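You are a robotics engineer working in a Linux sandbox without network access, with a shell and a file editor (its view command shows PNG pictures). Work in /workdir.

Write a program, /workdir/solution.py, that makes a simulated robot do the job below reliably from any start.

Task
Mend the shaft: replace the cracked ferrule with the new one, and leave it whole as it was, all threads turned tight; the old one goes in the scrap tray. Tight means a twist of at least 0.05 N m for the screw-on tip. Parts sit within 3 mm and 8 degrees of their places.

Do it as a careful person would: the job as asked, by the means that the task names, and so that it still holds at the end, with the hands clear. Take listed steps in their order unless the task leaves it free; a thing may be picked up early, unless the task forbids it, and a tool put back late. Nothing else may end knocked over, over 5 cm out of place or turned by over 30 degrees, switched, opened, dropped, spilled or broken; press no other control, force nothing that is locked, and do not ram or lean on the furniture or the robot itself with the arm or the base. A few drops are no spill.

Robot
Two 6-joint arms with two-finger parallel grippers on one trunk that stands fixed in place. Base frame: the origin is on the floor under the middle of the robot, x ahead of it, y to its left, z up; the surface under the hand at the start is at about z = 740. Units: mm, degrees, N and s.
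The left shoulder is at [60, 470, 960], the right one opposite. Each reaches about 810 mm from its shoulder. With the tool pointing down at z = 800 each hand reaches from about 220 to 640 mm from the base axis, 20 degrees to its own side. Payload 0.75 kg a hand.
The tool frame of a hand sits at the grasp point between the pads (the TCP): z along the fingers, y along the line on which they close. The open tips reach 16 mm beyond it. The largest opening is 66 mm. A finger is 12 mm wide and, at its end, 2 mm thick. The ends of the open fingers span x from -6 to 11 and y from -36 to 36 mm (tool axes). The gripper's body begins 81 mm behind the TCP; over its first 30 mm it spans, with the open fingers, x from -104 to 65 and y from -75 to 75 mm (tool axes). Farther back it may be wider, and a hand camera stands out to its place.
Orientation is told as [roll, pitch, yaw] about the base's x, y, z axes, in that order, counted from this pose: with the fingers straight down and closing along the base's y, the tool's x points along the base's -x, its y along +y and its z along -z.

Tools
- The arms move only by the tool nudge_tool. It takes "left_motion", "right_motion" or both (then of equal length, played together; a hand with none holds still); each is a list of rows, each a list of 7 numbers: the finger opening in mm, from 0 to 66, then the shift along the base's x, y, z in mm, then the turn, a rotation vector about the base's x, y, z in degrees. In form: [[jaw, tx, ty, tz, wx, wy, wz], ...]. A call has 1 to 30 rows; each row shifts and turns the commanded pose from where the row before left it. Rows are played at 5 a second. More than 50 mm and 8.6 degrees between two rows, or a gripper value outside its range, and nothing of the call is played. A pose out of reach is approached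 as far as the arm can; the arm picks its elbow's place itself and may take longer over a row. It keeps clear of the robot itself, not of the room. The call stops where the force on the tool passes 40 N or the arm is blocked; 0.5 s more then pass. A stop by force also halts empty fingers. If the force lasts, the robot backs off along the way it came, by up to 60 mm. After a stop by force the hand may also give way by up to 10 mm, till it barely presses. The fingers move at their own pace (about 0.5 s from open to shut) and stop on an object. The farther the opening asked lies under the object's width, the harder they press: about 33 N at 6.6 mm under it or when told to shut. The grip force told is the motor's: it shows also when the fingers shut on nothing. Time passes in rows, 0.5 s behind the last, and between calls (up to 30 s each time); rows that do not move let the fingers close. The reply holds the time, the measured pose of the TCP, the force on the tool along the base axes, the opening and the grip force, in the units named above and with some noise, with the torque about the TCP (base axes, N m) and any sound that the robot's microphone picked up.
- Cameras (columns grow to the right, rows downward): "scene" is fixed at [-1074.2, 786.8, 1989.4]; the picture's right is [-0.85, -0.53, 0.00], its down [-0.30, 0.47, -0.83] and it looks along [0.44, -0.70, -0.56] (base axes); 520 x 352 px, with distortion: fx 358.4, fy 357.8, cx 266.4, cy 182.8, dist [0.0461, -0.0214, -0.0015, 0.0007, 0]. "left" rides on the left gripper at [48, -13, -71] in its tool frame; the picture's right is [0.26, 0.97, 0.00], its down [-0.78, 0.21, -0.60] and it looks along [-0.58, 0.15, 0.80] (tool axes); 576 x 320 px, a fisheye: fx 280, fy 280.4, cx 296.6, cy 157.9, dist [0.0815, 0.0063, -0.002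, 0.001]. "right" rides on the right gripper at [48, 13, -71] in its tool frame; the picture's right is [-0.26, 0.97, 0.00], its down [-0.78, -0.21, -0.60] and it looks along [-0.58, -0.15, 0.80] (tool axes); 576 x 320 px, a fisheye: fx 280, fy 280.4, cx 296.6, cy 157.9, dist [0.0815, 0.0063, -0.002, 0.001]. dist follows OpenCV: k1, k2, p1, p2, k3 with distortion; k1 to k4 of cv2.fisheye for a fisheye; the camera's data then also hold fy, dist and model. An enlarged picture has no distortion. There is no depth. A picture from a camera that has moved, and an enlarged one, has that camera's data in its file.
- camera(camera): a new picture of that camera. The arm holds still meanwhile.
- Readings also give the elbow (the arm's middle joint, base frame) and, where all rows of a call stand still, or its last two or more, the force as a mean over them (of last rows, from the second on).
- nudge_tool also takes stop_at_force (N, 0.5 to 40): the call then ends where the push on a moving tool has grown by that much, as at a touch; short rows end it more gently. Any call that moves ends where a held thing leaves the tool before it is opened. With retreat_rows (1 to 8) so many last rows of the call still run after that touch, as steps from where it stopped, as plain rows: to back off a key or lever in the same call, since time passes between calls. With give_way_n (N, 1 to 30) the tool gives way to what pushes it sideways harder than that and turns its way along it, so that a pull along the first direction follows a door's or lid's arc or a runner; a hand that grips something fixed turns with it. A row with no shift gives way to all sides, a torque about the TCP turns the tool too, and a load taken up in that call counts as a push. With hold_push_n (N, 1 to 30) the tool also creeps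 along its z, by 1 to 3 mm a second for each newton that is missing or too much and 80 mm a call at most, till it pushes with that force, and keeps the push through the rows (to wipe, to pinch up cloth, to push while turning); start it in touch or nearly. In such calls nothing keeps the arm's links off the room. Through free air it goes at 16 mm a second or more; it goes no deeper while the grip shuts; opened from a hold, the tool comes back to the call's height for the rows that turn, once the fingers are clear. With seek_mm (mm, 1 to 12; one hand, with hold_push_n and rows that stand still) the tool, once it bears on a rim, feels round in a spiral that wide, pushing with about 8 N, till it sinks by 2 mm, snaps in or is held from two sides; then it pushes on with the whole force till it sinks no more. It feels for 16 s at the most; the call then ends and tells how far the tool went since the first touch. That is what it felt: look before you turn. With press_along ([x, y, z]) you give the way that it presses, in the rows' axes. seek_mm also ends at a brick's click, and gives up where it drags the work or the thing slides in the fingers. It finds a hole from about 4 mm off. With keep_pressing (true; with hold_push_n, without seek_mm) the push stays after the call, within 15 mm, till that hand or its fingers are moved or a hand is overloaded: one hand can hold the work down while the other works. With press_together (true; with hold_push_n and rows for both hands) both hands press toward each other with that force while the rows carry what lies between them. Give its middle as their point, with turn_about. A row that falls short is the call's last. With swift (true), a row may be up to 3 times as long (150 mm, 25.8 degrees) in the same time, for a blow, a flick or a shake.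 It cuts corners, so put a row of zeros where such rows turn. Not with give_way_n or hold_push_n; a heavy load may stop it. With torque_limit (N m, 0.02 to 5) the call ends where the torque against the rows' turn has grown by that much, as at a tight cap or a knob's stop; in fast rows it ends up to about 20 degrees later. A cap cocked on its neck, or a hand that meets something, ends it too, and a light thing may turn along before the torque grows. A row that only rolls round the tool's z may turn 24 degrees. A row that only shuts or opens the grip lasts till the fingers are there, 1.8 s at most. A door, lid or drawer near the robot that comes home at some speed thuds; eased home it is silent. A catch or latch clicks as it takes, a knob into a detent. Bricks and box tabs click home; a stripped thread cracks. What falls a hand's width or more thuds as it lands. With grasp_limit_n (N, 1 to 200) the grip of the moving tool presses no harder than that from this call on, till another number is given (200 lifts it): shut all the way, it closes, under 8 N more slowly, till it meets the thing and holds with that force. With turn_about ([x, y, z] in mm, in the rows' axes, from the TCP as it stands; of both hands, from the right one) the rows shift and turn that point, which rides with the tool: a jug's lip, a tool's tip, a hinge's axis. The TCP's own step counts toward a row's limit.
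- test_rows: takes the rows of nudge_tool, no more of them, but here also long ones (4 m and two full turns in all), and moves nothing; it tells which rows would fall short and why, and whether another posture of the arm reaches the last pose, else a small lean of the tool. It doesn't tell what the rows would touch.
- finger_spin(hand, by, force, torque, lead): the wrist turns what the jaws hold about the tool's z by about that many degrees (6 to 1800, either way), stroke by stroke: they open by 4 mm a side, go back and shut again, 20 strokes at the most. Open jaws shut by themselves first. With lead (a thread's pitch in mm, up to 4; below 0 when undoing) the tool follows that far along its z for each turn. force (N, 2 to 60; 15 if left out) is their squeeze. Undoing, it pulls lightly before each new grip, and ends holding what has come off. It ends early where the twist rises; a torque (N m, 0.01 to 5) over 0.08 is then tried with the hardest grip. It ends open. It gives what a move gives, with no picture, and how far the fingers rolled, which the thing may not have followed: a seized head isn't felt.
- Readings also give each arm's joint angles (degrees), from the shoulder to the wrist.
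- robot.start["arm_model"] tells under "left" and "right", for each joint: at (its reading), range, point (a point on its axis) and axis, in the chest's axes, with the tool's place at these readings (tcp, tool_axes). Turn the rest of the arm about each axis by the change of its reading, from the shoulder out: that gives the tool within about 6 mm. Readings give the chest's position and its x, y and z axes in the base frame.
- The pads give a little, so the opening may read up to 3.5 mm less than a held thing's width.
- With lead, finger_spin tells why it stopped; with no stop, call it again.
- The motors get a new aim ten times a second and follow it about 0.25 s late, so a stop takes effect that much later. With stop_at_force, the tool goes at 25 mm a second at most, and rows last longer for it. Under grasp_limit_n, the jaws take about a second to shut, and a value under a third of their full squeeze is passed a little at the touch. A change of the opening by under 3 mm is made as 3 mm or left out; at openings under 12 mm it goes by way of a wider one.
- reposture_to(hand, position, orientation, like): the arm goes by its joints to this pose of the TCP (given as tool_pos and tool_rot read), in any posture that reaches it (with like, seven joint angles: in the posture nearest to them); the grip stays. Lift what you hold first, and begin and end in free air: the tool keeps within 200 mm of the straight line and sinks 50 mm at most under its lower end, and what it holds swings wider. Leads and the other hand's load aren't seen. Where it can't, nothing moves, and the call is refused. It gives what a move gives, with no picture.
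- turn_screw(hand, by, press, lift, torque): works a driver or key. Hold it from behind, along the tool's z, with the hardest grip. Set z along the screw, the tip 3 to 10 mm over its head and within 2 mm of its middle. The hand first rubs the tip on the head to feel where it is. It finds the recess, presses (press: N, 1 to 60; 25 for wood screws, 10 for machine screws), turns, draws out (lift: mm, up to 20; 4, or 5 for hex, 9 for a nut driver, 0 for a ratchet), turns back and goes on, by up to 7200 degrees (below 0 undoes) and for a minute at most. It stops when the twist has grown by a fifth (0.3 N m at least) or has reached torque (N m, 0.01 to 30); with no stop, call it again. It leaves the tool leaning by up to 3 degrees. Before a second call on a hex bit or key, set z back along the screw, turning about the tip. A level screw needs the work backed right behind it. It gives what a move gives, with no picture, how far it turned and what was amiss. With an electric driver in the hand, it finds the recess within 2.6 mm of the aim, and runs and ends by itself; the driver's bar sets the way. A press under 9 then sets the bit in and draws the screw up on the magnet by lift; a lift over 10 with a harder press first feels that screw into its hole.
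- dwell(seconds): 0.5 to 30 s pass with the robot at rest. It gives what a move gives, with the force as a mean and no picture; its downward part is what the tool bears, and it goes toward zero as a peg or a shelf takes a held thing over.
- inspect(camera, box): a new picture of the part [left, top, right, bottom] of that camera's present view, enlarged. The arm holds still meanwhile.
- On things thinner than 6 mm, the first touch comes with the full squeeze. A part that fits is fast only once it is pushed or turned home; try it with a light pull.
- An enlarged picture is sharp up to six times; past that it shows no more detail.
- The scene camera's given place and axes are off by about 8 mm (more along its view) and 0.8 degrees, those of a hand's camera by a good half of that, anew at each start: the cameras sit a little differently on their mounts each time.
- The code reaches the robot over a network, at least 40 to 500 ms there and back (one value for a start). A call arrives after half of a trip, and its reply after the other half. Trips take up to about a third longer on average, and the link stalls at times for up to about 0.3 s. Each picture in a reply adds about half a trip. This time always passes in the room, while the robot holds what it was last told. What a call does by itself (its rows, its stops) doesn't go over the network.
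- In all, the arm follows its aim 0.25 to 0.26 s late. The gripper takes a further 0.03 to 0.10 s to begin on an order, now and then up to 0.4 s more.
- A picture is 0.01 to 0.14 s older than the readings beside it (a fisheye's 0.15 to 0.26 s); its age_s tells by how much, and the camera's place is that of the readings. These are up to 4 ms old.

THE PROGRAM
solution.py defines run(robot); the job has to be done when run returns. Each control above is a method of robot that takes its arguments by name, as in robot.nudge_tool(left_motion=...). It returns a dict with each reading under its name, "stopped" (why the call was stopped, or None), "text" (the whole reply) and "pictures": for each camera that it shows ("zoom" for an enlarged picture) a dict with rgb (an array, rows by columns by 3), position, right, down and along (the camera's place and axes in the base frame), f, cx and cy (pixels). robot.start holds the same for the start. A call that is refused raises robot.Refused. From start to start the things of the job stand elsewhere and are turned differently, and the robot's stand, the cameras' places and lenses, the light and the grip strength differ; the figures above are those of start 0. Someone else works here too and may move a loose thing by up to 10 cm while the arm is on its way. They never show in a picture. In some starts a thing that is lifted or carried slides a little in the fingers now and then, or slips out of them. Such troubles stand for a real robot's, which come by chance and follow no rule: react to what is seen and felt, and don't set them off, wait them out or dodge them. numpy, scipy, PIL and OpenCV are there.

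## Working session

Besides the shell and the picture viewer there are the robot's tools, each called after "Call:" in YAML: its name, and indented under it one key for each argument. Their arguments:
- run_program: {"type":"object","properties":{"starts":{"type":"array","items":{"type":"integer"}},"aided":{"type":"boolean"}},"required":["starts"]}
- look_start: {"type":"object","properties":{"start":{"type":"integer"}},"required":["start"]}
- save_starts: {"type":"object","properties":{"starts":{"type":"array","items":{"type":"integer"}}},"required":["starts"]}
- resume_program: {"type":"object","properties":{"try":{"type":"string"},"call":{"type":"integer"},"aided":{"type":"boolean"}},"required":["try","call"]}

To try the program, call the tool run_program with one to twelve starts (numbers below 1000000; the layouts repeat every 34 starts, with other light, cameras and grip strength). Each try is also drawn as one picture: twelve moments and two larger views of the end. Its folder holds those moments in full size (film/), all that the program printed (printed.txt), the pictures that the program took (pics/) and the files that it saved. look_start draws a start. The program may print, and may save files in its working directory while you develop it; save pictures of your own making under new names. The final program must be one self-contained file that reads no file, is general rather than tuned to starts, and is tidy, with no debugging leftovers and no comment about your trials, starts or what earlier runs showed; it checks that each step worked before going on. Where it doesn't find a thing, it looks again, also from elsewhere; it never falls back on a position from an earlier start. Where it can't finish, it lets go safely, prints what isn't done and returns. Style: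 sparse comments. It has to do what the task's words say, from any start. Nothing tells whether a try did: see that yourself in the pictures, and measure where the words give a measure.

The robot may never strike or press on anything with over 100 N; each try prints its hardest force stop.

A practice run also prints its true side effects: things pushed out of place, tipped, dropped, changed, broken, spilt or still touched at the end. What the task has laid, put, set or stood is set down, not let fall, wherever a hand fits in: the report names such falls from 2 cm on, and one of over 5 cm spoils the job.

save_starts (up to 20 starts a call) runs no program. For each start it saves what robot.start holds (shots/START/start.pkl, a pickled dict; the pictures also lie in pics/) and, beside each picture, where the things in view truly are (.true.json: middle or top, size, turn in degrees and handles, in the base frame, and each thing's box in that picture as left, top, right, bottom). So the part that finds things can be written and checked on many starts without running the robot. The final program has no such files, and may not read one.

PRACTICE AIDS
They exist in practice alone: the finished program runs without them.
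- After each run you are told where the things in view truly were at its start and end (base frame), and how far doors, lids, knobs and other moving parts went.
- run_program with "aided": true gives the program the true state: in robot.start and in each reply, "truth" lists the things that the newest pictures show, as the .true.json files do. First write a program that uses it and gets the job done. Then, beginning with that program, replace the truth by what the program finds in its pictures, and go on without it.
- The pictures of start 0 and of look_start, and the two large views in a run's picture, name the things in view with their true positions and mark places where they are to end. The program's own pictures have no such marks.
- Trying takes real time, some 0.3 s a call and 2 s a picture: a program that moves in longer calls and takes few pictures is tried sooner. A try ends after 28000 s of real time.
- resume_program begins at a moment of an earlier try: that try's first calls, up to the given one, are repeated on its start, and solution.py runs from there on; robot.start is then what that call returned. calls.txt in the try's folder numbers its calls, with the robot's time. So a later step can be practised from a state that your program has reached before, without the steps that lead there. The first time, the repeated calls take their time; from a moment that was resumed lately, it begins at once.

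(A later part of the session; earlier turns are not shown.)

```bash
cd /workdir && ls && ls src dev runs && cat src/10_math.py src/20_vision.py
```

```text
__pycache__
dev
pics
runs
shots
solution.py
src
start0
view
dev:
base.py
dbg.py
exp1.py
exp2.py
exp3.py
exp4.py
exp5.py
exp_common.py
ffit.py
geo.py
geo2.py
geo3.py
geo4.py
grid.py
kfit.py
kin.py
mk.sh
mont.py
mos.py
mounts.pkl
off.py
plot.py
poses.pkl
sagfit.py
t1.py
tile.py
tools_list.py

runs:
002_start1
004_start0
005_start6
006_start7
006_start9
007_start6
008_start6
009_start6
010_start6
011_start5
012_start6
013_start6
014_start6
015_start6
016_start22
016_start6
017_start22
017_start6
018_start6
019_start7
020_start34
020_start42
020_start45
021_start34
021_start41
021_start43
021_start45
021_start53
021_start55
021_start59
021_start67

src:
10_math.py
20_vision.py
25_bench.py
30_arm.py
"""Replace the cracked ferrule of a cue shaft that stands in a clamp block.

All poses are 4x4 matrices in mm; angles are in degrees. The arms read some
millimetres and degrees off, so each hand is calibrated on its own fingertips
and on the clamp block, and every grip and fit is steered by its camera.
"""
import cv2
import numpy as np
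from scipy.optimize import least_squares
from scipy.spatial.transform import Rotation

TABLE = 740.0
RADIUS = 6.5
FINGERTIP = 16.0
BLOCK = (47.6, 74.1, 26.5)
TRAY = (110.0, 90.0, 24.0)
LEAFLET_WIDTH = 420.0
UP = np.array([0.0, 0.0, 1.0])
DOWNWARD = np.diag([-1.0, 1.0, -1.0])


class Trouble(Exception):
    """A step that could not be done."""


# ---------------------------------------------------------------- geometry

def norm(v):
    return float(np.linalg.norm(v))


def unit(v):
    return v / np.maximum(np.linalg.norm(v, axis=-1, keepdims=True), 1e-9)


def wrap(angle):
    return (angle + 180.0) % 360.0 - 180.0


def bearing(v):
    return float(np.degrees(np.arctan2(v[1], v[0])))


def turn(vector):
    return cv2.Rodrigues(np.radians(np.asarray(vector, float)))[0]


def turn_vector(matrix):
    return np.degrees(cv2.Rodrigues(np.ascontiguousarray(matrix))[0].ravel())


def frame(position=(0, 0, 0), axes=None):
    pose = np.eye(4)
    pose[:3, 3] = position
    if axes is not None:
        pose[:3, :3] = axes
    return pose


def twist(x):
    return frame(x[:3], turn(x[3:6]))


def untwist(pose):
    return np.r_[pose[:3, 3], turn_vector(pose[:3, :3])]


def inverse(pose):
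    return frame(-pose[:3, :3].T @ pose[:3, 3], pose[:3, :3].T)


def carry(pose, points):
    return np.asarray(points, float) @ pose[:3, :3].T + pose[:3, 3]


def raised(pose, height):
    return frame((0, 0, height)) @ pose


def blend(a, b, share):
    swing = turn_vector(b[:3, :3] @ a[:3, :3].T)
    return frame(a[:3, 3] + share * (b[:3, 3] - a[:3, 3]), turn(share * swing) @ a[:3, :3])


def attitude(yaw, lean):
    """Tool axes with the fingers leaning from straight down toward the bearing yaw."""
    return turn((0, 0, yaw)) @ turn((0, -lean, 0)) @ DOWNWARD


def tilt_of(pose):
    return float(np.degrees(np.arccos(np.clip(pose[2, 2], -1, 1))))


# ---------------------------------------------------------------- pictures

class Shot:
    """A hand camera's picture and the pose of the eye that took it."""

    def __init__(self, picture, eye):
        self.rgb = np.asarray(picture["rgb"])[..., :3].astype(np.float32)
        self.smooth = cv2.GaussianBlur(self.rgb, (0, 0), 1.0)
        self.focal = np.array([picture["f"], picture.get("fy", picture["f"])])
        self.centre = np.array([picture["cx"], picture["cy"]])
        self.bend = np.array(picture["dist"]) if picture.get("model") == "fisheye" else None
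        self.size = np.array(self.rgb.shape[1::-1])
        self.clear = np.ones(self.rgb.shape[:2], np.uint8)
        self.eye = eye

    def _bent(self, angle):
        return angle * (1 + sum(k * angle ** (2 * i + 2) for i, k in enumerate(self.bend[:4])))

    def project(self, points):
        flat, depth = points[..., :2], points[..., 2:]
        if self.bend is None:
            return flat / np.maximum(depth, 1.0) * self.focal + self.centre
        spread = np.maximum(np.linalg.norm(flat, axis=-1, keepdims=True), 1e-9)
        return flat / spread * self._bent(np.arctan2(spread, depth)) * self.focal + self.centre

    def ray(self, pixels):
        flat = (np.asarray(pixels, float) - self.centre) / self.focal
        if self.bend is None:
            return unit(np.concatenate([flat, np.ones_like(flat[..., :1])], -1))
        angles = np.linspace(0, 1.5, 300)
        angle = np.interp(np.linalg.norm(flat, axis=-1, keepdims=True), self._bent(angles), angles)
        return np.concatenate([unit(flat) * np.sin(angle), np.cos(angle)], -1)

    def shows(self, pixels):
        inside = ((pixels > 2) & (pixels < self.size - 3)).all(-1)
        at = np.clip(pixels, 0, self.size - 1).astype(int)
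        return inside & (self.clear[at[..., 1], at[..., 0]] > 0)

    def colours(self, pixels):
        grid = np.asarray(pixels, np.float32)
        rows = grid.reshape(-1, grid.shape[-2], 2)
        found = cv2.remap(self.smooth, rows, None, cv2.INTER_LINEAR, borderMode=cv2.BORDER_REPLICATE)
        return found.reshape(*grid.shape[:-1], 3)

    def pixels(self, points):
        return self.project(carry(inverse(self.eye), points))

    def mat_colour(self):
        red, green, blue = np.moveaxis(self.smooth, 2, 0)
        greens = self.smooth[(green ** 2 > 1.22 * red * blue) & (green > np.maximum(red, 45)) & (green > blue)]
        return np.median(greens, 0) if len(greens) > 3000 else None

    def cover(self, points, margin):
        outline = cv2.convexHull(np.clip(self.pixels(points), -9000, 9000).astype(np.int32))
        cv2.fillConvexPoly(self.clear, outline, 0)
        cv2.polylines(self.clear, [outline], True, 0, 2 * margin + 1)


# A model maps the eye's place in the thing's frame to its visible edges: rows of point and tangent.

def line(a, b, count):
    points = np.linspace(a, b, count + 2)[1:-1]
    return np.c_[points, np.tile(unit(np.subtract(b, a, dtype=float)), (count, 1))]


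def arc(centre, radius, middle, half, count):
    angle = np.radians(middle + np.linspace(-half, half, count, endpoint=half < 180))
    cos, sin, zero = np.cos(angle), np.sin(angle), np.zeros(count)
    return np.c_[np.c_[cos, sin, zero] * radius + centre, -sin, cos, zero]


def flanks(eye, radius, low, high, count):
    spread = np.degrees(np.arccos(min(1.0, radius / max(norm(eye[:2]), 1e-6))))
    feet = arc((0, 0, 0), radius, bearing(eye), spread, 2)[:, :3]
    return np.vstack([line(foot + low * UP, foot + high * UP, count) for foot in feet])


def unhidden(edges, eye, radius, low, high):
    """The edges that an upright cylinder on the z axis does not hide."""
    start = edges[:, :3]
    way = eye - start
    square = (way[:, :2] ** 2).sum(1)
    middle = -(start[:, :2] * way[:, :2]).sum(1) / square
    spare = middle ** 2 - ((start[:, :2] ** 2).sum(1) - radius ** 2) / square
    half = np.sqrt(np.maximum(spare, 0))
    ends = start[:, 2] + np.clip([middle - half, middle + half], 0, 1) * way[:, 2]
    hidden = (spare > 0) & (middle + half > 0) & (ends.max(0) > low) & (ends.min(0) < high)
    return edges[~hidden]


def finger_edges(gap):
    edges = []
    for side in (-1, 1):
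        near = np.array([8.64, side * gap / 2, FINGERTIP])
        far = np.array([-1.2, side * (gap / 2 - 0.15), FINGERTIP - 0.5])
        outer = near + (0, side * 1.78, -0.45)
        edges += [line(near, far, 20), line(near, outer, 4),
                  line(far, far + 22 * np.array([-0.358, side * 0.1, -1]), 20),
                  line(outer, outer + 18 * np.array([0.222, side * 0.4, -1]), 20)]
    return np.vstack(edges)


def finger_hulls(gap):
    """Convex pieces of the two fingers, each given by cross-sections: z, then the ranges of x and y."""
    pieces = [[(16, -1.2, 8.7, -0.1, 1.8), (-32, -18.5, 19.8, 1.0, 22)],
              [(-30, -18, 20, 1.0, 22), (-42, -23, 28, 1.5, 25), (-54, -25, 30, 2, 26), (-62, -23, 26, 2, 26)],
              [(-60, -21, 22, 2, 26), (-81, -21, 22, 2, 26)]]
    return [np.array([(x, side * (gap / 2 + y), z) for z, *span in piece for x in span[:2] for y in span[2:]])
            for piece in pieces for side in (-1, 1)]


def block_edges(eye, height):
    """The clamp block, whose frame lies on the table under the shaft."""
    toward = bearing(eye)
    corners = np.array([[23.8, 37.05, 24.95], [23.8, -37.05, 24.95],
                        [-23.8, -37.05, 24.95], [-23.8, 37.05, 24.95]])
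    flat = [arc((x, y, 26.25), 3.5, 0, 180, 18) for x in (-15, 15) for y in (-29.05, 29.05)]
    for a, b in zip(corners, np.roll(corners, 1, 0)):
        if (eye - a)[:2] @ (a + b)[:2] < 0:
            flat.append(line(a, b, 24))
    return np.vstack([unhidden(np.vstack(flat), eye, RADIUS + 0.8, 25, height),
                      arc((0, 0, 25.8), 10.95, toward, 80, 30), arc((0, 0, 28.95), 6.6, toward, 65, 14),
                      flanks(eye, 6.53, 38, 79, 16)])


def on_picture(shot, model, pose):
    edges = model(inverse(pose)[:3, 3])
    points = edges[:, :3]
    pixels = shot.project(carry(pose, points))
    along = unit(shot.project(carry(pose, points + 0.05 * edges[:, 3:])) - pixels)
    return points, pixels, along[:, ::-1] * (-1, 1)


def edge_peaks(shot, pixels, normals, reach):
    """Offsets along the normals, and the strength of the colour edge at each (0 where none)."""
    steps = np.arange(-reach - 2, reach + 2.1, 0.5)
    across = pixels[:, None] + steps[None, :, None] * normals[:, None]
    sideways = (normals[:, ::-1] * (-1.5, 1.5))[:, None]
    before, middle, after = (shot.colours(across + k * sideways) for k in (-1, 0, 1))
    slope = np.linalg.norm(np.gradient(before + middle + after, axis=1), axis=2) / 1.5
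    skew = np.linalg.norm(after - before, axis=2) / 3
    left, peak, right = slope[:, :-4], slope[:, 2:-2], slope[:, 4:]
    is_peak = (peak >= slope[:, 1:-3]) & (peak > slope[:, 3:-1]) & (peak > 1.6) & (skew[:, 2:-2] < 0.5 * peak)
    shift = np.clip(0.5 * (left - right) / np.minimum(left - 2 * peak + right, -1e-6), -0.5, 0.5)
    return steps[2:-2] + shift, np.where(is_peak, peak, 0.0)


def fit_edges(shot, model, pose, leeway, reaches=(10, 6, 3, 2), anchor=None):
    """Refine a thing's pose in the camera; gives it and the share of its edges that were found.

    leeway is how far the pose may be from anchor, along and about the thing's own axes.
    """
    anchor = pose if anchor is None else anchor
    stiffness = 1.0 / np.square(leeway)
    support = 0.0
    for reach in reaches:
        points, pixels, normals = on_picture(shot, model, pose)
        seen = shot.shows(pixels)
        if seen.sum() < 16:
            return pose, 0.0
        points, pixels, normals = points[seen], pixels[seen], normals[seen]
        offsets, strength = edge_peaks(shot, pixels, normals, reach)
        slopes = np.stack([((shot.project(carry(pose @ twist(step), points)) - pixels) * normals).sum(1)
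                           for step in 0.02 * np.eye(6)], 1) / 0.02
        drift = untwist(inverse(anchor) @ pose)
        merit = strength / (strength + 4.0)
        rows, change = np.arange(len(points)), np.zeros(6)
        for width in np.geomspace(reach, max(0.7, reach / 4), 6):
            misses = offsets - (slopes @ change)[:, None]
            weights = merit / (1 + (misses / width) ** 2) ** 2
            best = weights.argmax(1)
            weighted = slopes.T * weights[rows, best] / max(1.0, width)
            change = np.linalg.solve(weighted @ slopes + np.diag(stiffness),
                                     weighted @ offsets[rows, best] - stiffness * drift)
        pose = pose @ twist(change)
        support = float(((abs(offsets - (slopes @ change)[:, None]) < 1.2) & (strength > 0)).any(1).mean())
    return pose, support


def search_edges(shot, model, poses, reach, keep=1, shrink=3):
    """Slide each guessed pose over the picture by up to reach pixels; gives the best few, moved there."""
    small = cv2.resize(shot.rgb, None, fx=1 / shrink, fy=1 / shrink, interpolation=cv2.INTER_AREA)
    down, right = np.gradient(cv2.GaussianBlur(small, (0, 0), 0.7), axis=(0, 1))
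    field = ((right + 1j * down) ** 2).sum(2)
    field *= cv2.resize(shot.clear, small.shape[1::-1], interpolation=cv2.INTER_NEAREST) / (abs(field) + 40)
    span = int(reach / shrink) + 1
    side = 2 * span + 1
    field = np.pad(field, side).astype(np.complex64)
    found = []
    for pose in poses:
        _, pixels, normals = on_picture(shot, model, pose)
        corners = np.round((pixels + 0.5) / shrink - 0.5).astype(int) + side - span
        total = np.zeros((side, side), np.float32)
        for (u, v), normal in zip(corners, ((normals @ (1, -1j)) ** 2).astype(np.complex64)):
            if 0 <= u <= field.shape[1] - side and 0 <= v <= field.shape[0] - side:
                total += (field[v:v + side, u:u + side] * normal).real
        for _ in range(keep):
            v, u = np.unravel_index(total.argmax(), total.shape)
            middle = pixels.mean(0)
            old, new = shot.ray(middle), shot.ray(middle + shrink * (np.array([u, v]) - span))
            found.append((total[v, u] / len(pixels), frame(axes=turn(np.degrees(np.cross(old, new)))) @ pose))
            total[max(v - 3, 0):v + 4, max(u - 3, 0):u + 4] = -1e9
    return [pose for _, pose in sorted(found, key=lambda item: -item[0])[:keep]]
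```

```bash
cd /workdir && cat src/25_bench.py src/30_arm.py
```

```text
# ---------------------------------------------------------------- the bench from above

CELL = 1.5
GRID = np.dstack(np.mgrid[170:720:CELL, -420:520:CELL])


def tones_of(colours, mat):
    """Redness, blueness and lightness against the mat's colour."""
    red, green, blue = np.moveaxis(np.log((colours + 4) / (mat + 4)), -1, 0)
    return np.stack([red - green, blue - green, green], -1).astype(np.float32)


def likeness(tones, hue, width):
    return np.exp(-(np.square(tones[..., :2] - np.float32(hue)).sum(-1) / width ** 2) ** 2)


def disc(outer, inner=-1.0):
    span = np.arange(-int(outer / CELL), int(outer / CELL) + 1) * CELL
    radius = np.hypot(*np.meshgrid(span, span))
    return ((radius <= outer) & (radius > inner)).astype(np.uint8)


def peaks(score, count, apart):
    """The best cells of a map, as (score, index)."""
    score, found = score.copy(), []
    for _ in range(count):
        cell = np.unravel_index(score.argmax(), score.shape)
        found.append((float(score[cell]), cell))
        score[np.linalg.norm(GRID - GRID[cell], axis=2) < apart] = -np.inf
    return found


class TopView:
    """Pictures laid onto a level plane over the table."""

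    def __init__(self, shots, height):
        plane = np.dstack([GRID, np.full(GRID.shape[:2], TABLE + height)])
        self.layers = []
        for shot in shots:
            mat, pixels = shot.mat_colour(), shot.pixels(plane)
            weight = shot.shows(pixels) * (300 / np.linalg.norm(plane - shot.eye[:3, 3], axis=2)) ** 6
            tones = tones_of(shot.colours(pixels), 128 if mat is None else mat)
            self.layers.append((tones, weight * (mat is not None)))
        self.weight = sum(weight for _, weight in self.layers) + 1e-12
        self.seen = (self.weight > 1e-6).astype(np.float32)
        self.tones = sum(tones * (weight / self.weight)[..., None] for tones, weight in self.layers).astype(np.float32)
        self.mat = self.seen * likeness(self.tones, (-0.04, -0.03), 0.15)
        self.grey = self.seen * likeness(self.tones, (0.18, 0.14), 0.12)

    def rectangle(self, inside, size):
        """For each cell, how well a rectangle of this kind, lying on the mat, fits there, and its yaw."""
        span = np.arange(-56, 57) * CELL
        offsets = np.dstack(np.meshgrid(span, span, indexing="ij"))
        yaws, scores = np.arange(-90, 90, 7.5), []
        for yaw in yaws:
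            beyond = (abs(offsets @ turn(UP * yaw)[:2, :2]) - np.divide(size, 2)).max(2)
            score = 1.0
            for layer, kernel in ((inside, beyond < 0), (self.mat, (beyond > 2) & (beyond < 12))):
                kernel = kernel / kernel.sum()
                score = score * cv2.filter2D(layer, -1, kernel) / np.maximum(cv2.filter2D(self.seen, -1, kernel), 0.8)
            scores.append(score)
        return np.max(scores, 0), yaws[np.argmax(scores, 0)]

    def tray(self):
        steel = self.seen * likeness(self.tones, (0.15, 0.17), 0.11) * (self.tones[..., 2] < 0.33)
        score, yaw = self.rectangle(steel, TRAY[:2])
        (best, cell), = peaks(score, 1, 0)
        return best, frame((*GRID[cell], TABLE), turn(UP * yaw[cell]))

    def leaflet(self):
        """The middle of the leaflet's foot, x pointing behind it, and how far it may reach to each side."""
        paper = self.grey * (self.tones[..., 2] > 0.1) > 0.4
        behind = cv2.filter2D(self.mat, -1, np.ones((45, 1)) / 45, anchor=(0, 0))
        foot = GRID[np.roll(paper, -2, 0) & np.roll(self.mat > 0.5, 2, 0) & (behind < 0.12)]
        best = foot[:0]
        for yaw in np.arange(-45, 45.1, 1.0):
            local = foot @ turn(UP * yaw)[:2, :2]
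            counts = np.convolve(np.histogram(local[:, 0], np.arange(0, 900))[0], np.ones(7), "same")
            if counts.max() > len(best):
                best, axes = local[abs(local[:, 0] - counts.argmax() - 0.5) <= 3.5], turn(UP * yaw)
        if len(best) < 280:
            return None
        low, high = np.percentile(best[:, 1], (1, 99))
        middle = axes @ (np.median(best[:, 0]), (low + high) / 2, TABLE)
        return frame(middle, axes), max(LEAFLET_WIDTH - (high - low) / 2, LEAFLET_WIDTH / 2)

    def room(self):
        """Each cell's distance from anything that is not bare mat."""
        bare = (cv2.GaussianBlur(self.mat, (0, 0), 1.5) > 0.6).astype(np.uint8)
        return cv2.distanceTransform(np.pad(bare, 1), cv2.DIST_L2, 5)[1:-1, 1:-1] * CELL

    def specks(self, hue):
        """How much each cell looks like a small thing of this hue."""
        total = 0.0
        for tones, weight in self.layers:
            scaled = np.clip(tones * (250, 250, 70) + 128, 0, 255).astype(np.uint8)
            odd = np.linalg.norm(scaled.astype(np.float32) - cv2.medianBlur(scaled, 25), axis=2)
            odd = cv2.GaussianBlur(np.minimum(odd, 50) * (weight > 0), (0, 0), 2.0)
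            ring = disc(20, 16)
            lone = odd - 0.3 * cv2.dilate(odd, ring) - 0.7 * cv2.filter2D(odd, -1, ring / ring.sum())
            alike = cv2.GaussianBlur(likeness(tones, hue, 0.14 + 0.4 * norm(np.subtract(hue, (0.18, 0.12)))), (0, 0), 2.0)
            total = total + cv2.dilate(np.maximum(lone, 0) * (0.2 + alike), disc(4)) * weight / self.weight
        return total


def sight_shaft(shot):
    """The likeliest place of a grey block with a blue tip over it, as (score, pose)."""
    low, high = TopView([shot], 25), TopView([shot], 118)
    score, yaw = low.rectangle(low.grey, BLOCK[:2])
    blue = (high.tones[..., 1] - high.tones[..., 0] > 0.25) * high.seen
    blue = cv2.dilate(cv2.blur(blue, (6, 6)), disc(15))
    (best, cell), = peaks(score * (0.4 + 0.6 * blue), 1, 0)
    return best, frame((*GRID[cell], TABLE), turn(UP * yaw[cell]))


# ---------------------------------------------------------------- arms

LINKS = np.array([[0, 0, 0], [59.55, 0, 300], [0, 0, 200], [0, 0, 100], [0, 0, 104.7], [0, 0, 95.0]])
JOINT_LOW = np.array([-60, -60, 27, -120, 14, -170.0])
JOINT_HIGH = np.array([120, 67, 150, 120, 122, 170.0])
SAG = np.array([0.0, 1.0, 0.3, 0.0, 0.0, 0.0])
FRICTION = np.array([0.14, 0.66, 0.3, 0.08, 0.1, 0.15])


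class Arm:
    """One arm: its calibration, its camera, and moves that allow for the joints' friction."""

    def __init__(self, robot, side):
        self.robot, self.side = robot, side
        self.sign = 1 if side == "left" else -1
        self.shoulder = np.array(robot.start["arm_model"][side]["point"][1]) + robot.start["chest position"]
        self.errors, self.sightings = np.zeros(9), []
        self.sag = SAG.copy()
        self.jaw = 66.0
        self.note(robot.start)
        self.command = self.chain(self.joints)[0]
        picture = robot.start["pictures"][side]
        self.lens = Shot(picture, None)
        axes = turn(turn_vector(self.command[:3, :3].T @ np.c_[picture["right"], picture["down"], picture["along"]]))
        self.mount = frame(carry(inverse(self.command), picture["position"]), axes)

    def chain(self, joints):
        """The tool's pose and Jacobian by the drawing."""
        axes, place, pivots, hinges = np.eye(3), self.shoulder, [], []
        for index, (angle, link) in enumerate(zip(joints, LINKS)):
            hinge = np.array([0.0, 1.0, 0.0]) if index in (1, 2, 4) else -self.sign * UP
            pivots.append(place)
            hinges.append(axes @ hinge)
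            axes = axes @ turn(hinge * angle)
            place = place + axes @ link
        hinges = np.array(hinges)
        return frame(place, axes), np.vstack([np.radians(np.cross(hinges, place - pivots)).T, hinges.T])

    def pose_at(self, joints, errors=None):
        errors = self.errors if errors is None else errors
        return frame(errors[6:]) @ self.chain(joints + errors[:6])[0]

    def joints_for(self, pose, spare=0.0):
        """The readings at which the tool truly has this pose, or None where it is out of reach."""
        wrist = pose[:3, 3] - pose[:3, 2] * LINKS[4:, 2].sum() - self.shoulder - self.errors[6:]
        upper, fore, span = norm(LINKS[1]), LINKS[2:4, 2].sum(), norm(wrist)
        if not 150 < span < upper + fore:
            return None
        kink = np.degrees(np.arctan2(LINKS[1, 0], LINKS[1, 2]))
        lift = np.degrees(np.arccos((upper ** 2 + span ** 2 - fore ** 2) / (2 * upper * span)))
        shoulder = np.degrees(np.arctan2(norm(wrist[:2]), wrist[2])) - lift - kink
        elbow = np.degrees(np.arccos((span ** 2 - upper ** 2 - fore ** 2) / (2 * upper * fore))) + kink
        rest = (turn(UP * bearing(wrist)) @ turn((0, shoulder + elbow, 0))).T @ pose[:3, :3]
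        joints = np.array([-self.sign * bearing(wrist), shoulder, elbow, -self.sign * bearing(rest[:, 2]),
                           tilt_of(rest), -self.sign * bearing(rest[2] * (-1, 1, 0))]) - self.errors[:6]
        return joints if ((joints > JOINT_LOW + spare) & (joints < JOINT_HIGH - spare)).all() else None

    @property
    def pose(self):
        return self.pose_at(self.joints)

    @property
    def eye(self):
        return self.pose @ self.mount

    def note(self, reply):
        """Take in a reply; the tool's position sharpens the coarser joint readings."""
        joints = np.delete(np.array(reply[self.side + "_joint angles"], float), 2)
        pose, jacobian = self.chain(joints)
        slopes = jacobian[:3]
        miss = np.array(reply[self.side + "_tool_pos"]) - pose[:3, 3]
        self.joints = joints + slopes.T @ np.linalg.solve(slopes @ slopes.T + 2 * np.eye(3), miss)
        self.gap = float(reply[self.side + "_finger_gap"])
        self.reply = reply

    def sync(self):
        """Give the arm an outright command, so that the rows count from a known pose."""
        pose = self.chain(self.joints - self.sag)[0]
        position = np.round(pose[:3, 3], 1)
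        angles = np.round(Rotation.from_matrix(pose[:3, :3] @ DOWNWARD).as_euler("xyz", degrees=True), 1)
        self.note(self.robot.reposture_to(hand=self.side, position=position.tolist(), orientation=angles.tolist(),
                                          like=self.reply[self.side + "_joint angles"]))
        self.command = frame(position, Rotation.from_euler("xyz", angles, degrees=True).as_matrix() @ DOWNWARD)

    def play(self, aims, **options):
        """Send motor aims (joint angles), one to a row."""
        rows, poses, last = [], [], self.command
        for aim in aims:
            goal = self.chain(aim)[0]
            count = 2
            while count > 1:
                shift, swing = goal[:3, 3] - last[:3, 3], turn_vector(goal[:3, :3] @ last[:3, :3].T)
                count = int(max(norm(shift) / 49, norm(swing) / 8.5)) + 1
                shift, swing = np.round(shift / count, 1), np.round(swing / count, 2)
                last = frame(last[:3, 3] + shift, turn(swing) @ last[:3, :3])
                rows.append([float(v) for v in (self.jaw, *shift, *swing)])
                poses.append(last)
        for first in range(0, len(rows), 30):
            batch = rows[first:first + 30]
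            self.note(self.robot.nudge_tool(**{self.side + "_motion": batch}, **options))
            self.command = poses[first + len(batch) - 1]
            if self.reply["stopped"]:
                self.command = self.chain(self.joints)[0]
                return False
        self.aim = aims[-1]
        return True

    def follow(self, path, rest=1, free=True, **options):
        """Bring the joints along a path, each aim led by the joint's sag and friction."""
        start = self.joints
        leads = FRICTION * np.tanh(np.diff([start] + path, axis=0) * len(path) / 0.03)
        aims = [joints - self.sag + lead for joints, lead in zip([start] + path, [leads[0], *leads])]
        done = self.play(aims + aims[-1:] * rest, **options)
        if done and free:
            self.sag += (0.9 if abs(path[-1] - start).max() > 5 else 0.4) * (self.joints - path[-1])
        return done

    def glide(self, goal, pace=25.0, **options):
        """Move the tool in a straight line, by pace mm a row at most."""
        start = self.pose
        swing = norm(turn_vector(goal[:3, :3] @ start[:3, :3].T))
        count = int(max(norm(goal[:3, 3] - start[:3, 3]) / pace, swing / 7.0)) + 1
        path = [self.joints_for(blend(start, goal, (k + 1) / count)) for k in range(count)]
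        if path[-1] is None:
            raise Trouble("a place is out of the %s arm's reach" % self.side)
        return self.follow([joints for joints in path if joints is not None], **options)

    def travel(self, goal):
        """Go a long way: the tool in a straight line, turning as the joints would have it."""
        start, end = self.joints, self.joints_for(goal)
        if end is None:
            raise Trouble("a place is out of the %s arm's reach" % self.side)
        origin = self.pose[:3, 3]
        count = int(max(norm(goal[:3, 3] - origin) / 25, abs(end - start).max() / 7)) + 2
        path = []
        for share in np.arange(1, count + 1) / count:
            joints = start + share * (end - start)
            straight = self.joints_for(frame(origin + share * (goal[:3, 3] - origin), self.pose_at(joints)[:3, :3]))
            path.append(joints if straight is None or abs(straight - joints).max() > 25 else straight)
        return self.follow(path, rest=2)

    def outward(self, point):
        return bearing(np.asarray(point)[:2] - self.shoulder[:2])

    def viewpoint(self, point, height, swing=0.0, least=-14):
        """A pose with the fingertips at this height whose camera looks steeply down at the point."""
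        for lean in range(least, 50, 4):
            axes = attitude(self.outward(point) + swing, lean)
            sight = axes @ (-0.25, 0.0, 1.0)
            place = UP * height - axes[:, 2] * FINGERTIP
            eye = place + axes @ self.mount[:3, 3]
            pose = frame(place + point - eye - sight * (point[2] - eye[2]) / sight[2], axes)
            if self.joints_for(pose, 4) is not None:
                return pose
        return None

    def miss(self, goal):
        tip = (0, 0, FINGERTIP)
        return carry(goal, tip) - carry(self.pose, tip)

    def settle(self, goal, across=0.4, upright=0.7, tries=8, pace=10.0):
        for _ in range(tries):
            miss = self.miss(goal)
            swing = norm(turn_vector(goal[:3, :3] @ self.pose[:3, :3].T))
            if norm(miss[:2]) < across and abs(miss[2]) < upright and swing < 1.0:
                return True
            self.glide(goal, pace)
        return False

    def set_jaw(self, opening, force=None, rows=1):
        """Work the fingers, with the motors aimed where the arm already is."""
        self.jaw = float(opening)
        options = {} if force is None else {"grasp_limit_n": force}
        return self.play([self.joints - self.sag] * rows, **options)

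    def _shot(self, picture):
        shot = Shot(picture, self.eye)
        for hull in finger_hulls(self.gap):
            shot.cover(carry(self.pose, hull), 4)
        return shot

    def look(self):
        return self._shot(self.robot.camera(camera=self.side)["pictures"][self.side])

    def zoom(self, points, margin=8):
        """An enlarged picture that holds these points (base frame)."""
        pixels = np.clip(self.lens.project(carry(inverse(self.eye), points)), 0, self.lens.size)
        low, high = pixels.min(0), pixels.max(0)
        half = float(np.clip((high - low).max() / 2 + margin, 46, self.lens.size[1] / 2))
        middle = np.clip((low + high) / 2, half, self.lens.size - half)
        box = [int(v) for v in (*(middle - half), *(middle + half))]
        return self._shot(self.robot.inspect(camera=self.side, box=box)["pictures"]["zoom"])

    def find_mount(self):
        """Place the camera on the hand by the outline of the fingers."""
        edges = finger_edges(self.gap)
        shot = self.zoom(carry(self.pose, edges[:, :3]), 16)
        shot.clear[:] = 1
        given = inverse(self.mount)
        guesses = [frame(unit(given[:3, 3]) * depth) @ given for depth in range(-18, 19, 3)]
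        fits = [fit_edges(shot, lambda eye: edges, frame(guess[:3, 3], given[:3, :3]), [9, 9, 9, 0.2, 0.2, 0.3],
                          (24, 14, 8, 4, 2), given)
                for guess in search_edges(shot, lambda eye: edges, guesses, 150, keep=3)]
        pose, support = max(fits, key=lambda fit: fit[1])
        if support > 0.7:
            self.mount = inverse(pose)
        return support > 0.7

    def calibrate(self, shot, seen, block):
        """Refit the joints' offsets and the shoulder's place to the views of the block."""
        self.sightings = self.sightings[:4] + self.sightings[4:][-4:] + [(shot.joints, seen)]
        top = frame((0, 0, 110))
        back = inverse(block @ top)

        def misses(errors):
            rows = [untwist(back @ self.pose_at(joints, errors) @ self.mount @ pose @ top) * (3, 3, 2, 5, 5, 5)
                    for joints, pose in self.sightings]
            rows[-1] *= (4, 4, 3, 1, 1, 1)
            return np.r_[np.ravel(rows), errors / (20, 1.2, 1.2, 2, 2, 2, 200, 200, 4)]

        self.errors = least_squares(misses, self.errors, x_scale="jac", method="lm", max_nfev=80).x
```

```bash
cd /workdir && cat dev/mk.sh dev/dbg.py dev/exp_common.py dev/exp5.py dev/exp3.py dev/off.py dev/mos.py dev/t1.py dev/tile.py
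```

```text
#!/bin/bash
cd /workdir; cat src/[1-3]*.py dev/dbg.py dev/exp_common.py $1 > solution.py; python3 -m py_compile solution.py
# ---- development hooks
import pickle as _pk
np.set_printoptions(precision=2,suppress=True,linewidth=200)
_N=[0]; _SHOTS=[]
def draw(shot,items,tag):
    im=np.ascontiguousarray(shot.rgb[...,::-1]).astype(np.uint8)
    for (model,pose),c in zip(items,[(0,0,255),(0,255,255),(255,0,255)]):
        _,px,_=on_picture(shot,model,pose)
        for u in px[shot.shows(px)]: cv2.circle(im,tuple(int(v) for v in u*16),14,c,-1,16,4)
    _N[0]+=1; cv2.imwrite('v%03d_%s.jpg'%(_N[0],tag),im)
def state(a,tag=''):
    r=a.reply; s=a.side
    print(f"{r['time_s']:6.1f} {s[0]} {tag} tip",carry(a.pose,(0,0,16)),'z',np.degrees(a.pose[:2,2]),'F',r.get(s+'_mean force',r[s+'_ft_force']),'Mz',r[s+'_moment'][2],'gap',a.gap,r[s+'_grasp_force'],r['stopped'] or '',extra(r))
def extra(r):
    return ' | '.join(l for l in r['text'].split('\n') if not l.startswith(('left_','right_','chest','time_s','left joints','right joints')))
_os=Arm._shot
def _shot(self,picture):
    _SHOTS.append(dict(picture={k:v for k,v in picture.items()},joints=self.joints,gap=self.gap,side=self.side,mount=self.mount,errors=self.errors.copy(),t=self.reply['time_s']))
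    return _os(self,picture)
Arm._shot=_shot
def dump(): _pk.dump(_SHOTS,open('shots.pkl','wb'))
class Spy:
    def __init__(s,r): s._r=r; s.start=r.start; s.Refused=r.Refused; s.truth={t['name']:t for t in r.start.get('truth',[])}; s.n=0
    def __getattr__(s,k):
        f=getattr(s._r,k)
        def g(**kw):
            r=f(**kw); s.n+=1
            for t in r.get('truth') or []: s.truth[t['name']]=t
            return r
        return g
    def tell(s):
        print('   call',s.n,'TRUTH',[(n[:5],t['centre'],t['yaw'],t['tilt']) for n,t in s.truth.items() if n in('new ferrule','brass collar','screw-on tip','cracked ferrule')])
def full_model(eye):
    t=bearing(eye)
    return np.vstack([block_edges(eye,120),flanks(eye,6.5,81,118,16),arc((0,0,118.2),6.5,t+180,90,30)]+[arc((0,0,h),6.5,t,65,14) for h in(80,100,108,114.65)])
def bare_model(eye): return block_edges(eye,120)
class Site:
    def __init__(s,xy): s.x=np.array([*xy,0.]); s.obs=[]
    @property
    def pose(s): return frame((*s.x[:2],TABLE),turn(UP*s.x[2]))
    def add(s,a,shot,T):
        s.obs.append((shot.joints,T)); s.obs=s.obs[:4]+s.obs[4:][-5:]
        top=frame((0,0,110))
        def res(v):
            B=frame((*v[9:11],TABLE),turn(UP*v[11]))@top
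            o=[untwist(inverse(B)@a.pose_at(q,v[:9])@a.mount@T@top)*[3,3,2,5,5,5] for q,T in s.obs]; o[-1]=o[-1]*[4,4,3,1,1,1]
            return np.r_[np.ravel(o),v[:9]/[.5,1.2,1.2,2,2,2,2,2,4]]
        v=least_squares(res,np.r_[a.errors,s.x],max_nfev=6).x; a.errors=v[:9]; s.x=v[9:]
    def see(s,a,model,wide=False,tag='blk'):
        pts=carry(s.pose,[(x,y,25) for x in(-20,20) for y in(-33,33)]+[(x,y,122) for x in(-7,7) for y in(-7,7)])
        shot=a.zoom(pts,25 if wide else 4); G=inverse(a.eye())@s.pose
        if wide:
            gs=[frame(unit(G[:3,3])*d)@G@twist([0,0,25,rx,ry,rz])@frame((0,0,-25)) for d in(-8,8) for rx in(-3,0,3) for ry in(-3,0,3) for rz in(-4,0,4)]
            T,sup=max([fit_edges(shot,model,g,[15,15,15,5,5,5],(16,12,8,5,3,2)) for g in search_edges(shot,model,gs,130,keep=4,shrink=4)],key=lambda f:f[1])
        else:
            T,sup=max([fit_edges(shot,model,g,[4,4,4,1,1,1],anchor=G) for g in [G]+search_edges(shot,model,[G],40)],key=lambda f:f[1])
        print('   see',round(sup,2),'innov',untwist(inverse(G@frame((0,0,110)))@T@frame((0,0,110))))
        draw(shot,[(model,T)],tag)
        if sup>.6: s.add(a,shot,T)
        return shot
    def rel(s,a,tag=''):
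        P=frame(-s.pose[:3,3])@a.pose; r=a.reply; sd=a.side
        print(f"{r['time_s']:6.1f}",tag,'rel tip',carry(P,(0,0,16)),'z',np.degrees(P[:2,2]),'F',r.get(sd+'_mean force',r[sd+'_ft_force']),'Mz',r[sd+'_moment'][2],'gap',a.gap,r[sd+'_grasp_force'],'q6 %.1f'%a.joints[5],r['stopped'] or '',extra(r))
    def goal(s,z,yaw=0,lean=0,x=0): return frame((*s.x[:2],TABLE+z),attitude(yaw,lean))@frame((-x,0,-16))
def begin(robot):
    S=robot.truth['cracked ferrule']['centre'][:2]; a=Arm(robot,'left' if S[1]>0 else 'right'); site=Site(S)
    a.sync(); a.jaw=34; a.glide(site.goal(160),40,rest=2); print('mount',a.find_mount(),untwist(a.mount))
    site.see(a,full_model,True)
    a.glide(site.goal(145,-40*a.sign,10),rest=1); site.see(a,full_model)
    a.glide(site.goal(135),rest=1); site.see(a,full_model); print(a.errors,site.x)
    return a,site
def see(a,block,wide):
    pts=carry(block,[(x,y,25) for x in(-20,20) for y in(-33,33)]+[(x,y,122) for x in(-7,7) for y in(-7,7)])
    shot=a.zoom(pts,25 if wide else 4); G=inverse(a.eye())@block; model=full_model
    if wide:
        gs=[frame(unit(G[:3,3])*d)@G@twist([0,0,25,rx,ry,rz])@frame((0,0,-25)) for d in(-8,8) for rx in(-3,0,3) for ry in(-3,0,3) for rz in(-4,0,4)]
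        T,sup=max([fit_edges(shot,model,g,[15,15,15,5,5,5],(16,12,8,5,3,2)) for g in search_edges(shot,model,gs,130,keep=4,shrink=4)],key=lambda f:f[1])
    else:
        T,sup=max([fit_edges(shot,model,g,[4,4,4,1,1,1],anchor=G) for g in [G]+search_edges(shot,model,[G],40)],key=lambda f:f[1])
    print(round(sup,2),end=' ')
    if sup>.6: a.calibrate(shot,T,block)
def run(robot):
    robot=Spy(robot)
    try:
        arms=[Arm(robot,s) for s in('left','right')]
        for a in arms:
            a.sync(); a.travel(frame((320,a.sign*170,1020),attitude(-55*a.sign,-10))); a.look()
        S=robot.truth['cracked ferrule']['centre'][:2]; block=frame((*S,TABLE))
        a,b=arms if S[1]>0 else arms[::-1]
        b.travel(frame((280,b.sign*420,1060),DOWNWARD))
        top=carry(block,(0,0,70))
        a.jaw=40; a.travel(a.viewpoint(top,TABLE+175,0,6)); print(a.find_mount()); a.look(); see(a,block,True)
        for sw,h,l in((50,145,20),(-50,145,20)):
            a.travel(a.viewpoint(top,TABLE+h,sw,l)); see(a,block,False)
        a.jaw=66; a.travel(raised(a.pose,40)); shot=a.look()
        cells=carry(block,[(x,y,0) for x in range(-200,141,20) for y in range(-200,301,20)])
        def gain(eye):
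            local=carry(inverse(eye),cells); return shot.shows(shot.project(local))*(eye[2,3]-TABLE)*300**2/np.linalg.norm(local,axis=1)**3
        poses=[frame((x,y,1000),attitude(a.outward((x,y))+a.sign*sw,lean)) for x in(290,360,430) for y in S[1]+np.arange(-180,241,60) for sw in(0,30,60) for lean in(-22,-6)]
        poses=[p for p in poses if a.joints_for(p,4) is not None]; G=np.array([gain(p@a.mount) for p in poses]); have=np.zeros(len(cells))
        for i in range(5):
            k=np.sqrt(np.minimum(have+G,1.5)).sum(1).argmax(); have+=G[k]; a.travel(poses[k]); a.look()
        F=np.array(robot.truth['new ferrule']['centre']); a.travel(a.viewpoint(F,TABLE+160)); a.zoom([F]); a.look()
        _pk.dump(robot.truth,open('truth.pkl','wb'))
    finally: dump()
def roll(a,base,q6,dz0,dz1,**o):
    n=int(abs(q6-a.joints[5])/8.3)+1; aims=[]
    for k,(q,dz) in enumerate(zip(np.linspace(a.joints[5],q6,n+1)[1:],np.linspace(dz0,dz1,n))):
        j=a.joints_for(raised(base,dz)); j[5]=q; aims.append(j-a.sag)
    a.play(aims,**o)
def close(a): return a.zoom(carry(a.pose,[(x,y,z) for x in(-8,8) for y in(-8,8) for z in(2,36)]))
def park(robot,a,site,d,z,yaw):
    P=lambda h: frame((*d,0))@site.goal(h,yaw,0,2)
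    a.glide(P(150)); a.glide(P(z+10)); a.settle(P(z+3),1,1,3); a.glide(P(z-1),1,free=False); site.rel(a,'parked'); close(a); robot.tell()
    a.set_jaw(24); site.rel(a,'open'); a.glide(P(z+15),5); close(a); robot.tell(); a.glide(P(150)); a.look()
def run(robot):
    robot=Spy(robot)
    try:
        a,site=begin(robot)
        for yaw in np.arange(-180,180,2.):
            j=a.joints_for(site.goal(110,yaw))
            if j is not None and abs(j[5]+118*a.sign)<1.1: break
        a.jaw=22
        roll(a,a.pose,-118*a.sign,0,0)
        a.glide(site.goal(125,yaw)); site.see(a,full_model)
        for i in range(14):
            a.settle(site.goal(110.5+i*.5,yaw),.7,1,4); site.rel(a,'at'); print(a.sag)
            a.set_jaw(0,20); site.rel(a,'shut')
            base=a.pose
            roll(a,base,118*a.sign,0,.6); site.rel(a,'rolled')
            if i>=8:
                a.glide(raised(a.pose,2),2,free=False,rest=3); site.rel(a,'pulled'); site.see(a,bare_model); robot.tell()
                if robot.truth['screw-on tip']['centre'][2]>854+(i+1)*.53+1: break
            a.set_jaw(22); site.rel(a,'open')
            roll(a,a.pose,-118*a.sign,0,0); site.rel(a,'back')
        a.glide(raised(a.pose,12),2,free=False); site.rel(a,'up'); close(a); robot.tell()
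        a.glide(site.goal(150)); close(a); park(robot,a,site,(-130,-20),2,0)
        for z,zp,d in((101.5,1.5,(-130,20)),(88,8,(-160,0))):
            a.glide(site.goal(150,0,0,2)); a.glide(site.goal(z+14,0,0,2)); site.see(a,bare_model); close(a)
            a.settle(site.goal(z,0,0,2),.7,.8,6,4); site.rel(a,'at'); a.set_jaw(0,20); site.rel(a,'shut'); close(a); g=a.pose
            for k in range(1,4 if z>100 else 7):
                a.glide(raised(g,7*k),2,free=False); site.rel(a,'lift'); close(a); robot.tell()
            a.glide(site.goal(150,0,0,2)); park(robot,a,site,d,zp,0)
        a.jaw=40
        for g in(site.goal(150,0,0,2),site.goal(125,0,0,2),site.goal(115,-40,25,-10)):
            a.glide(g); site.see(a,bare_model); a.zoom(carry(site.pose,[(0,0,75),(0,0,120)]))
        print(repr(a.errors),repr(site.x),repr(untwist(a.mount)))
    finally: dump()
import pickle,glob,types,numpy as np
np.set_printoptions(precision=2,suppress=True,linewidth=200)
for _f in sorted(glob.glob('/workdir/src/*.py')): exec(compile(open(_f).read(),_f,'exec'))
def fake(s): return types.SimpleNamespace(start=pickle.load(open(f'/workdir/shots/{s%34}/start.pkl','rb')))
import sys; sys.path.insert(0,'dev')
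from off import *
def load(run):
    s=int(run.split('start')[1]); S=pickle.load(open(run+'/shots.pkl','rb')); arms={k:Arm(fake(s),k) for k in('left','right')}; out=[]
    for d in S:
        a=arms[d['side']]; last=[x for x in S if x['side']==d['side']][-1]
        a.mount=last['mount']; a.errors=last['errors']; a.joints=d['joints']; a.gap=d['gap']; sh=a._shot(d['picture']); sh.d=d; out.append(sh)
    return out,pickle.load(open(run+'/truth.pkl','rb'))
if __name__=='__main__':
  ims=[]
  for run in sorted(glob.glob('runs/021_*')):
    try: shots,T=load(run)
    except FileNotFoundError: continue
    X,Y=np.mgrid[170:650,-350:430]; acc=0; W=1e-9
    for sh in shots[-7:-2]:
        P=carry(inverse(sh.eye),np.dstack([X,Y,X*0+750])); px=sh.project(P); w=sh.shows(px)*(300/np.linalg.norm(P,axis=2))**8
        acc=acc+sh.colours(px)*w[...,None]; W=W+w
    im=acc/W[...,None]; ims.append(cv2.resize(im[::-1,::-1,::-1],None,fx=.8,fy=.8))
    g=im[(im[...,1]>im[...,0]*1.08)&(im[...,1]>im[...,2]*1.05)]; mat=np.median(g,0)
    def tone(c): l=np.log(c/mat); return np.array([l[0]-l[1],l[2]-l[1],l[1]])
    def at(c,r): return tone(np.median(im[(X-c[0])**2+(Y-c[1])**2<r*r],0))
    print(run[-2:],mat,'ferr',at(T['new ferrule']['centre'],6),'tray',at(T['scrap tray']['centre'],30),'board',at(T['tip parts board']['centre'],30),'block',at(T['cracked ferrule']['centre'],28),'matsd',np.std([tone(c) for c in g[::50]],0))
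  cv2.imwrite('view/m.png',np.vstack([np.hstack(ims[:3]),np.hstack(ims[3:])]))
from mos import *
import json,time
f=lambda r,c:'%.2f (%3.0f %3.0f) %3.0f'%(r[0],*(r[1][:2,3]-c[:2]),bearing(r[1][:,0]))
for run in sorted(glob.glob('runs/021_*')):
    try: shots,T=load(run)
    except FileNotFoundError: continue
    c=np.array(T['cracked ferrule']['centre']); print(run[-2:],[f(sight_shaft(shots[i]),c) for i in(0,1,3)])
    for s in shots[-7:-2]: s.cover(np.array([(x,y,z) for x in(-9,9) for y in(-9,9) for z in(-60,34)])+c,2)
    t=time.time(); V=TopView(shots[-7:-2],15); print('  tray',f(V.tray(),np.array(T['scrap tray']['centre'])),T['scrap tray']['yaw'],end='')
    l=TopView(shots[-7:-2],3).leaflet(); L=T['ferrule leaflet']; print(' leaf',l and (l[0][:2,3],round(bearing(l[0][:,0])),round(l[1]),carry(inverse(l[0]),L['centre'])),L['yaw']+90)
    print('  specks',[(round(s),tuple((GRID[k]-T['new ferrule']['centre'][:2]).astype(int).tolist())) for s,k in peaks(V.specks((.18,.12))*(GRID[...,0]<540),5,20)],round(time.time()-t,1))
import cv2,numpy as np,sys,os
# tile.py out cols size files...   (hand pictures are turned upright)
out=sys.argv[1]; cols=int(sys.argv[2]); S=int(sys.argv[3]); ims=[]
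for f in sys.argv[4:]:
    im=cv2.imread(f)
    if 'scene' not in f and 'film' not in f: im=im[::-1,::-1]
    k=S/im.shape[1]; im=cv2.resize(im,None,fx=k,fy=k,interpolation=cv2.INTER_AREA if k<1 else cv2.INTER_CUBIC)
    cv2.putText(im,os.path.basename(f)[:-4],(4,16),0,0.5,(0,255,255),1); ims.append(im)
rows=[]
for i in range(0,len(ims),cols):
    g=ims[i:i+cols]; H=max(a.shape[0] for a in g); r=np.zeros((H,S*cols,3),np.uint8)
    for j,a in enumerate(g): r[:a.shape[0],j*S:j*S+a.shape[1]]=a[:,:S]
    rows.append(r)
cv2.imwrite(out,np.vstack(rows))
```

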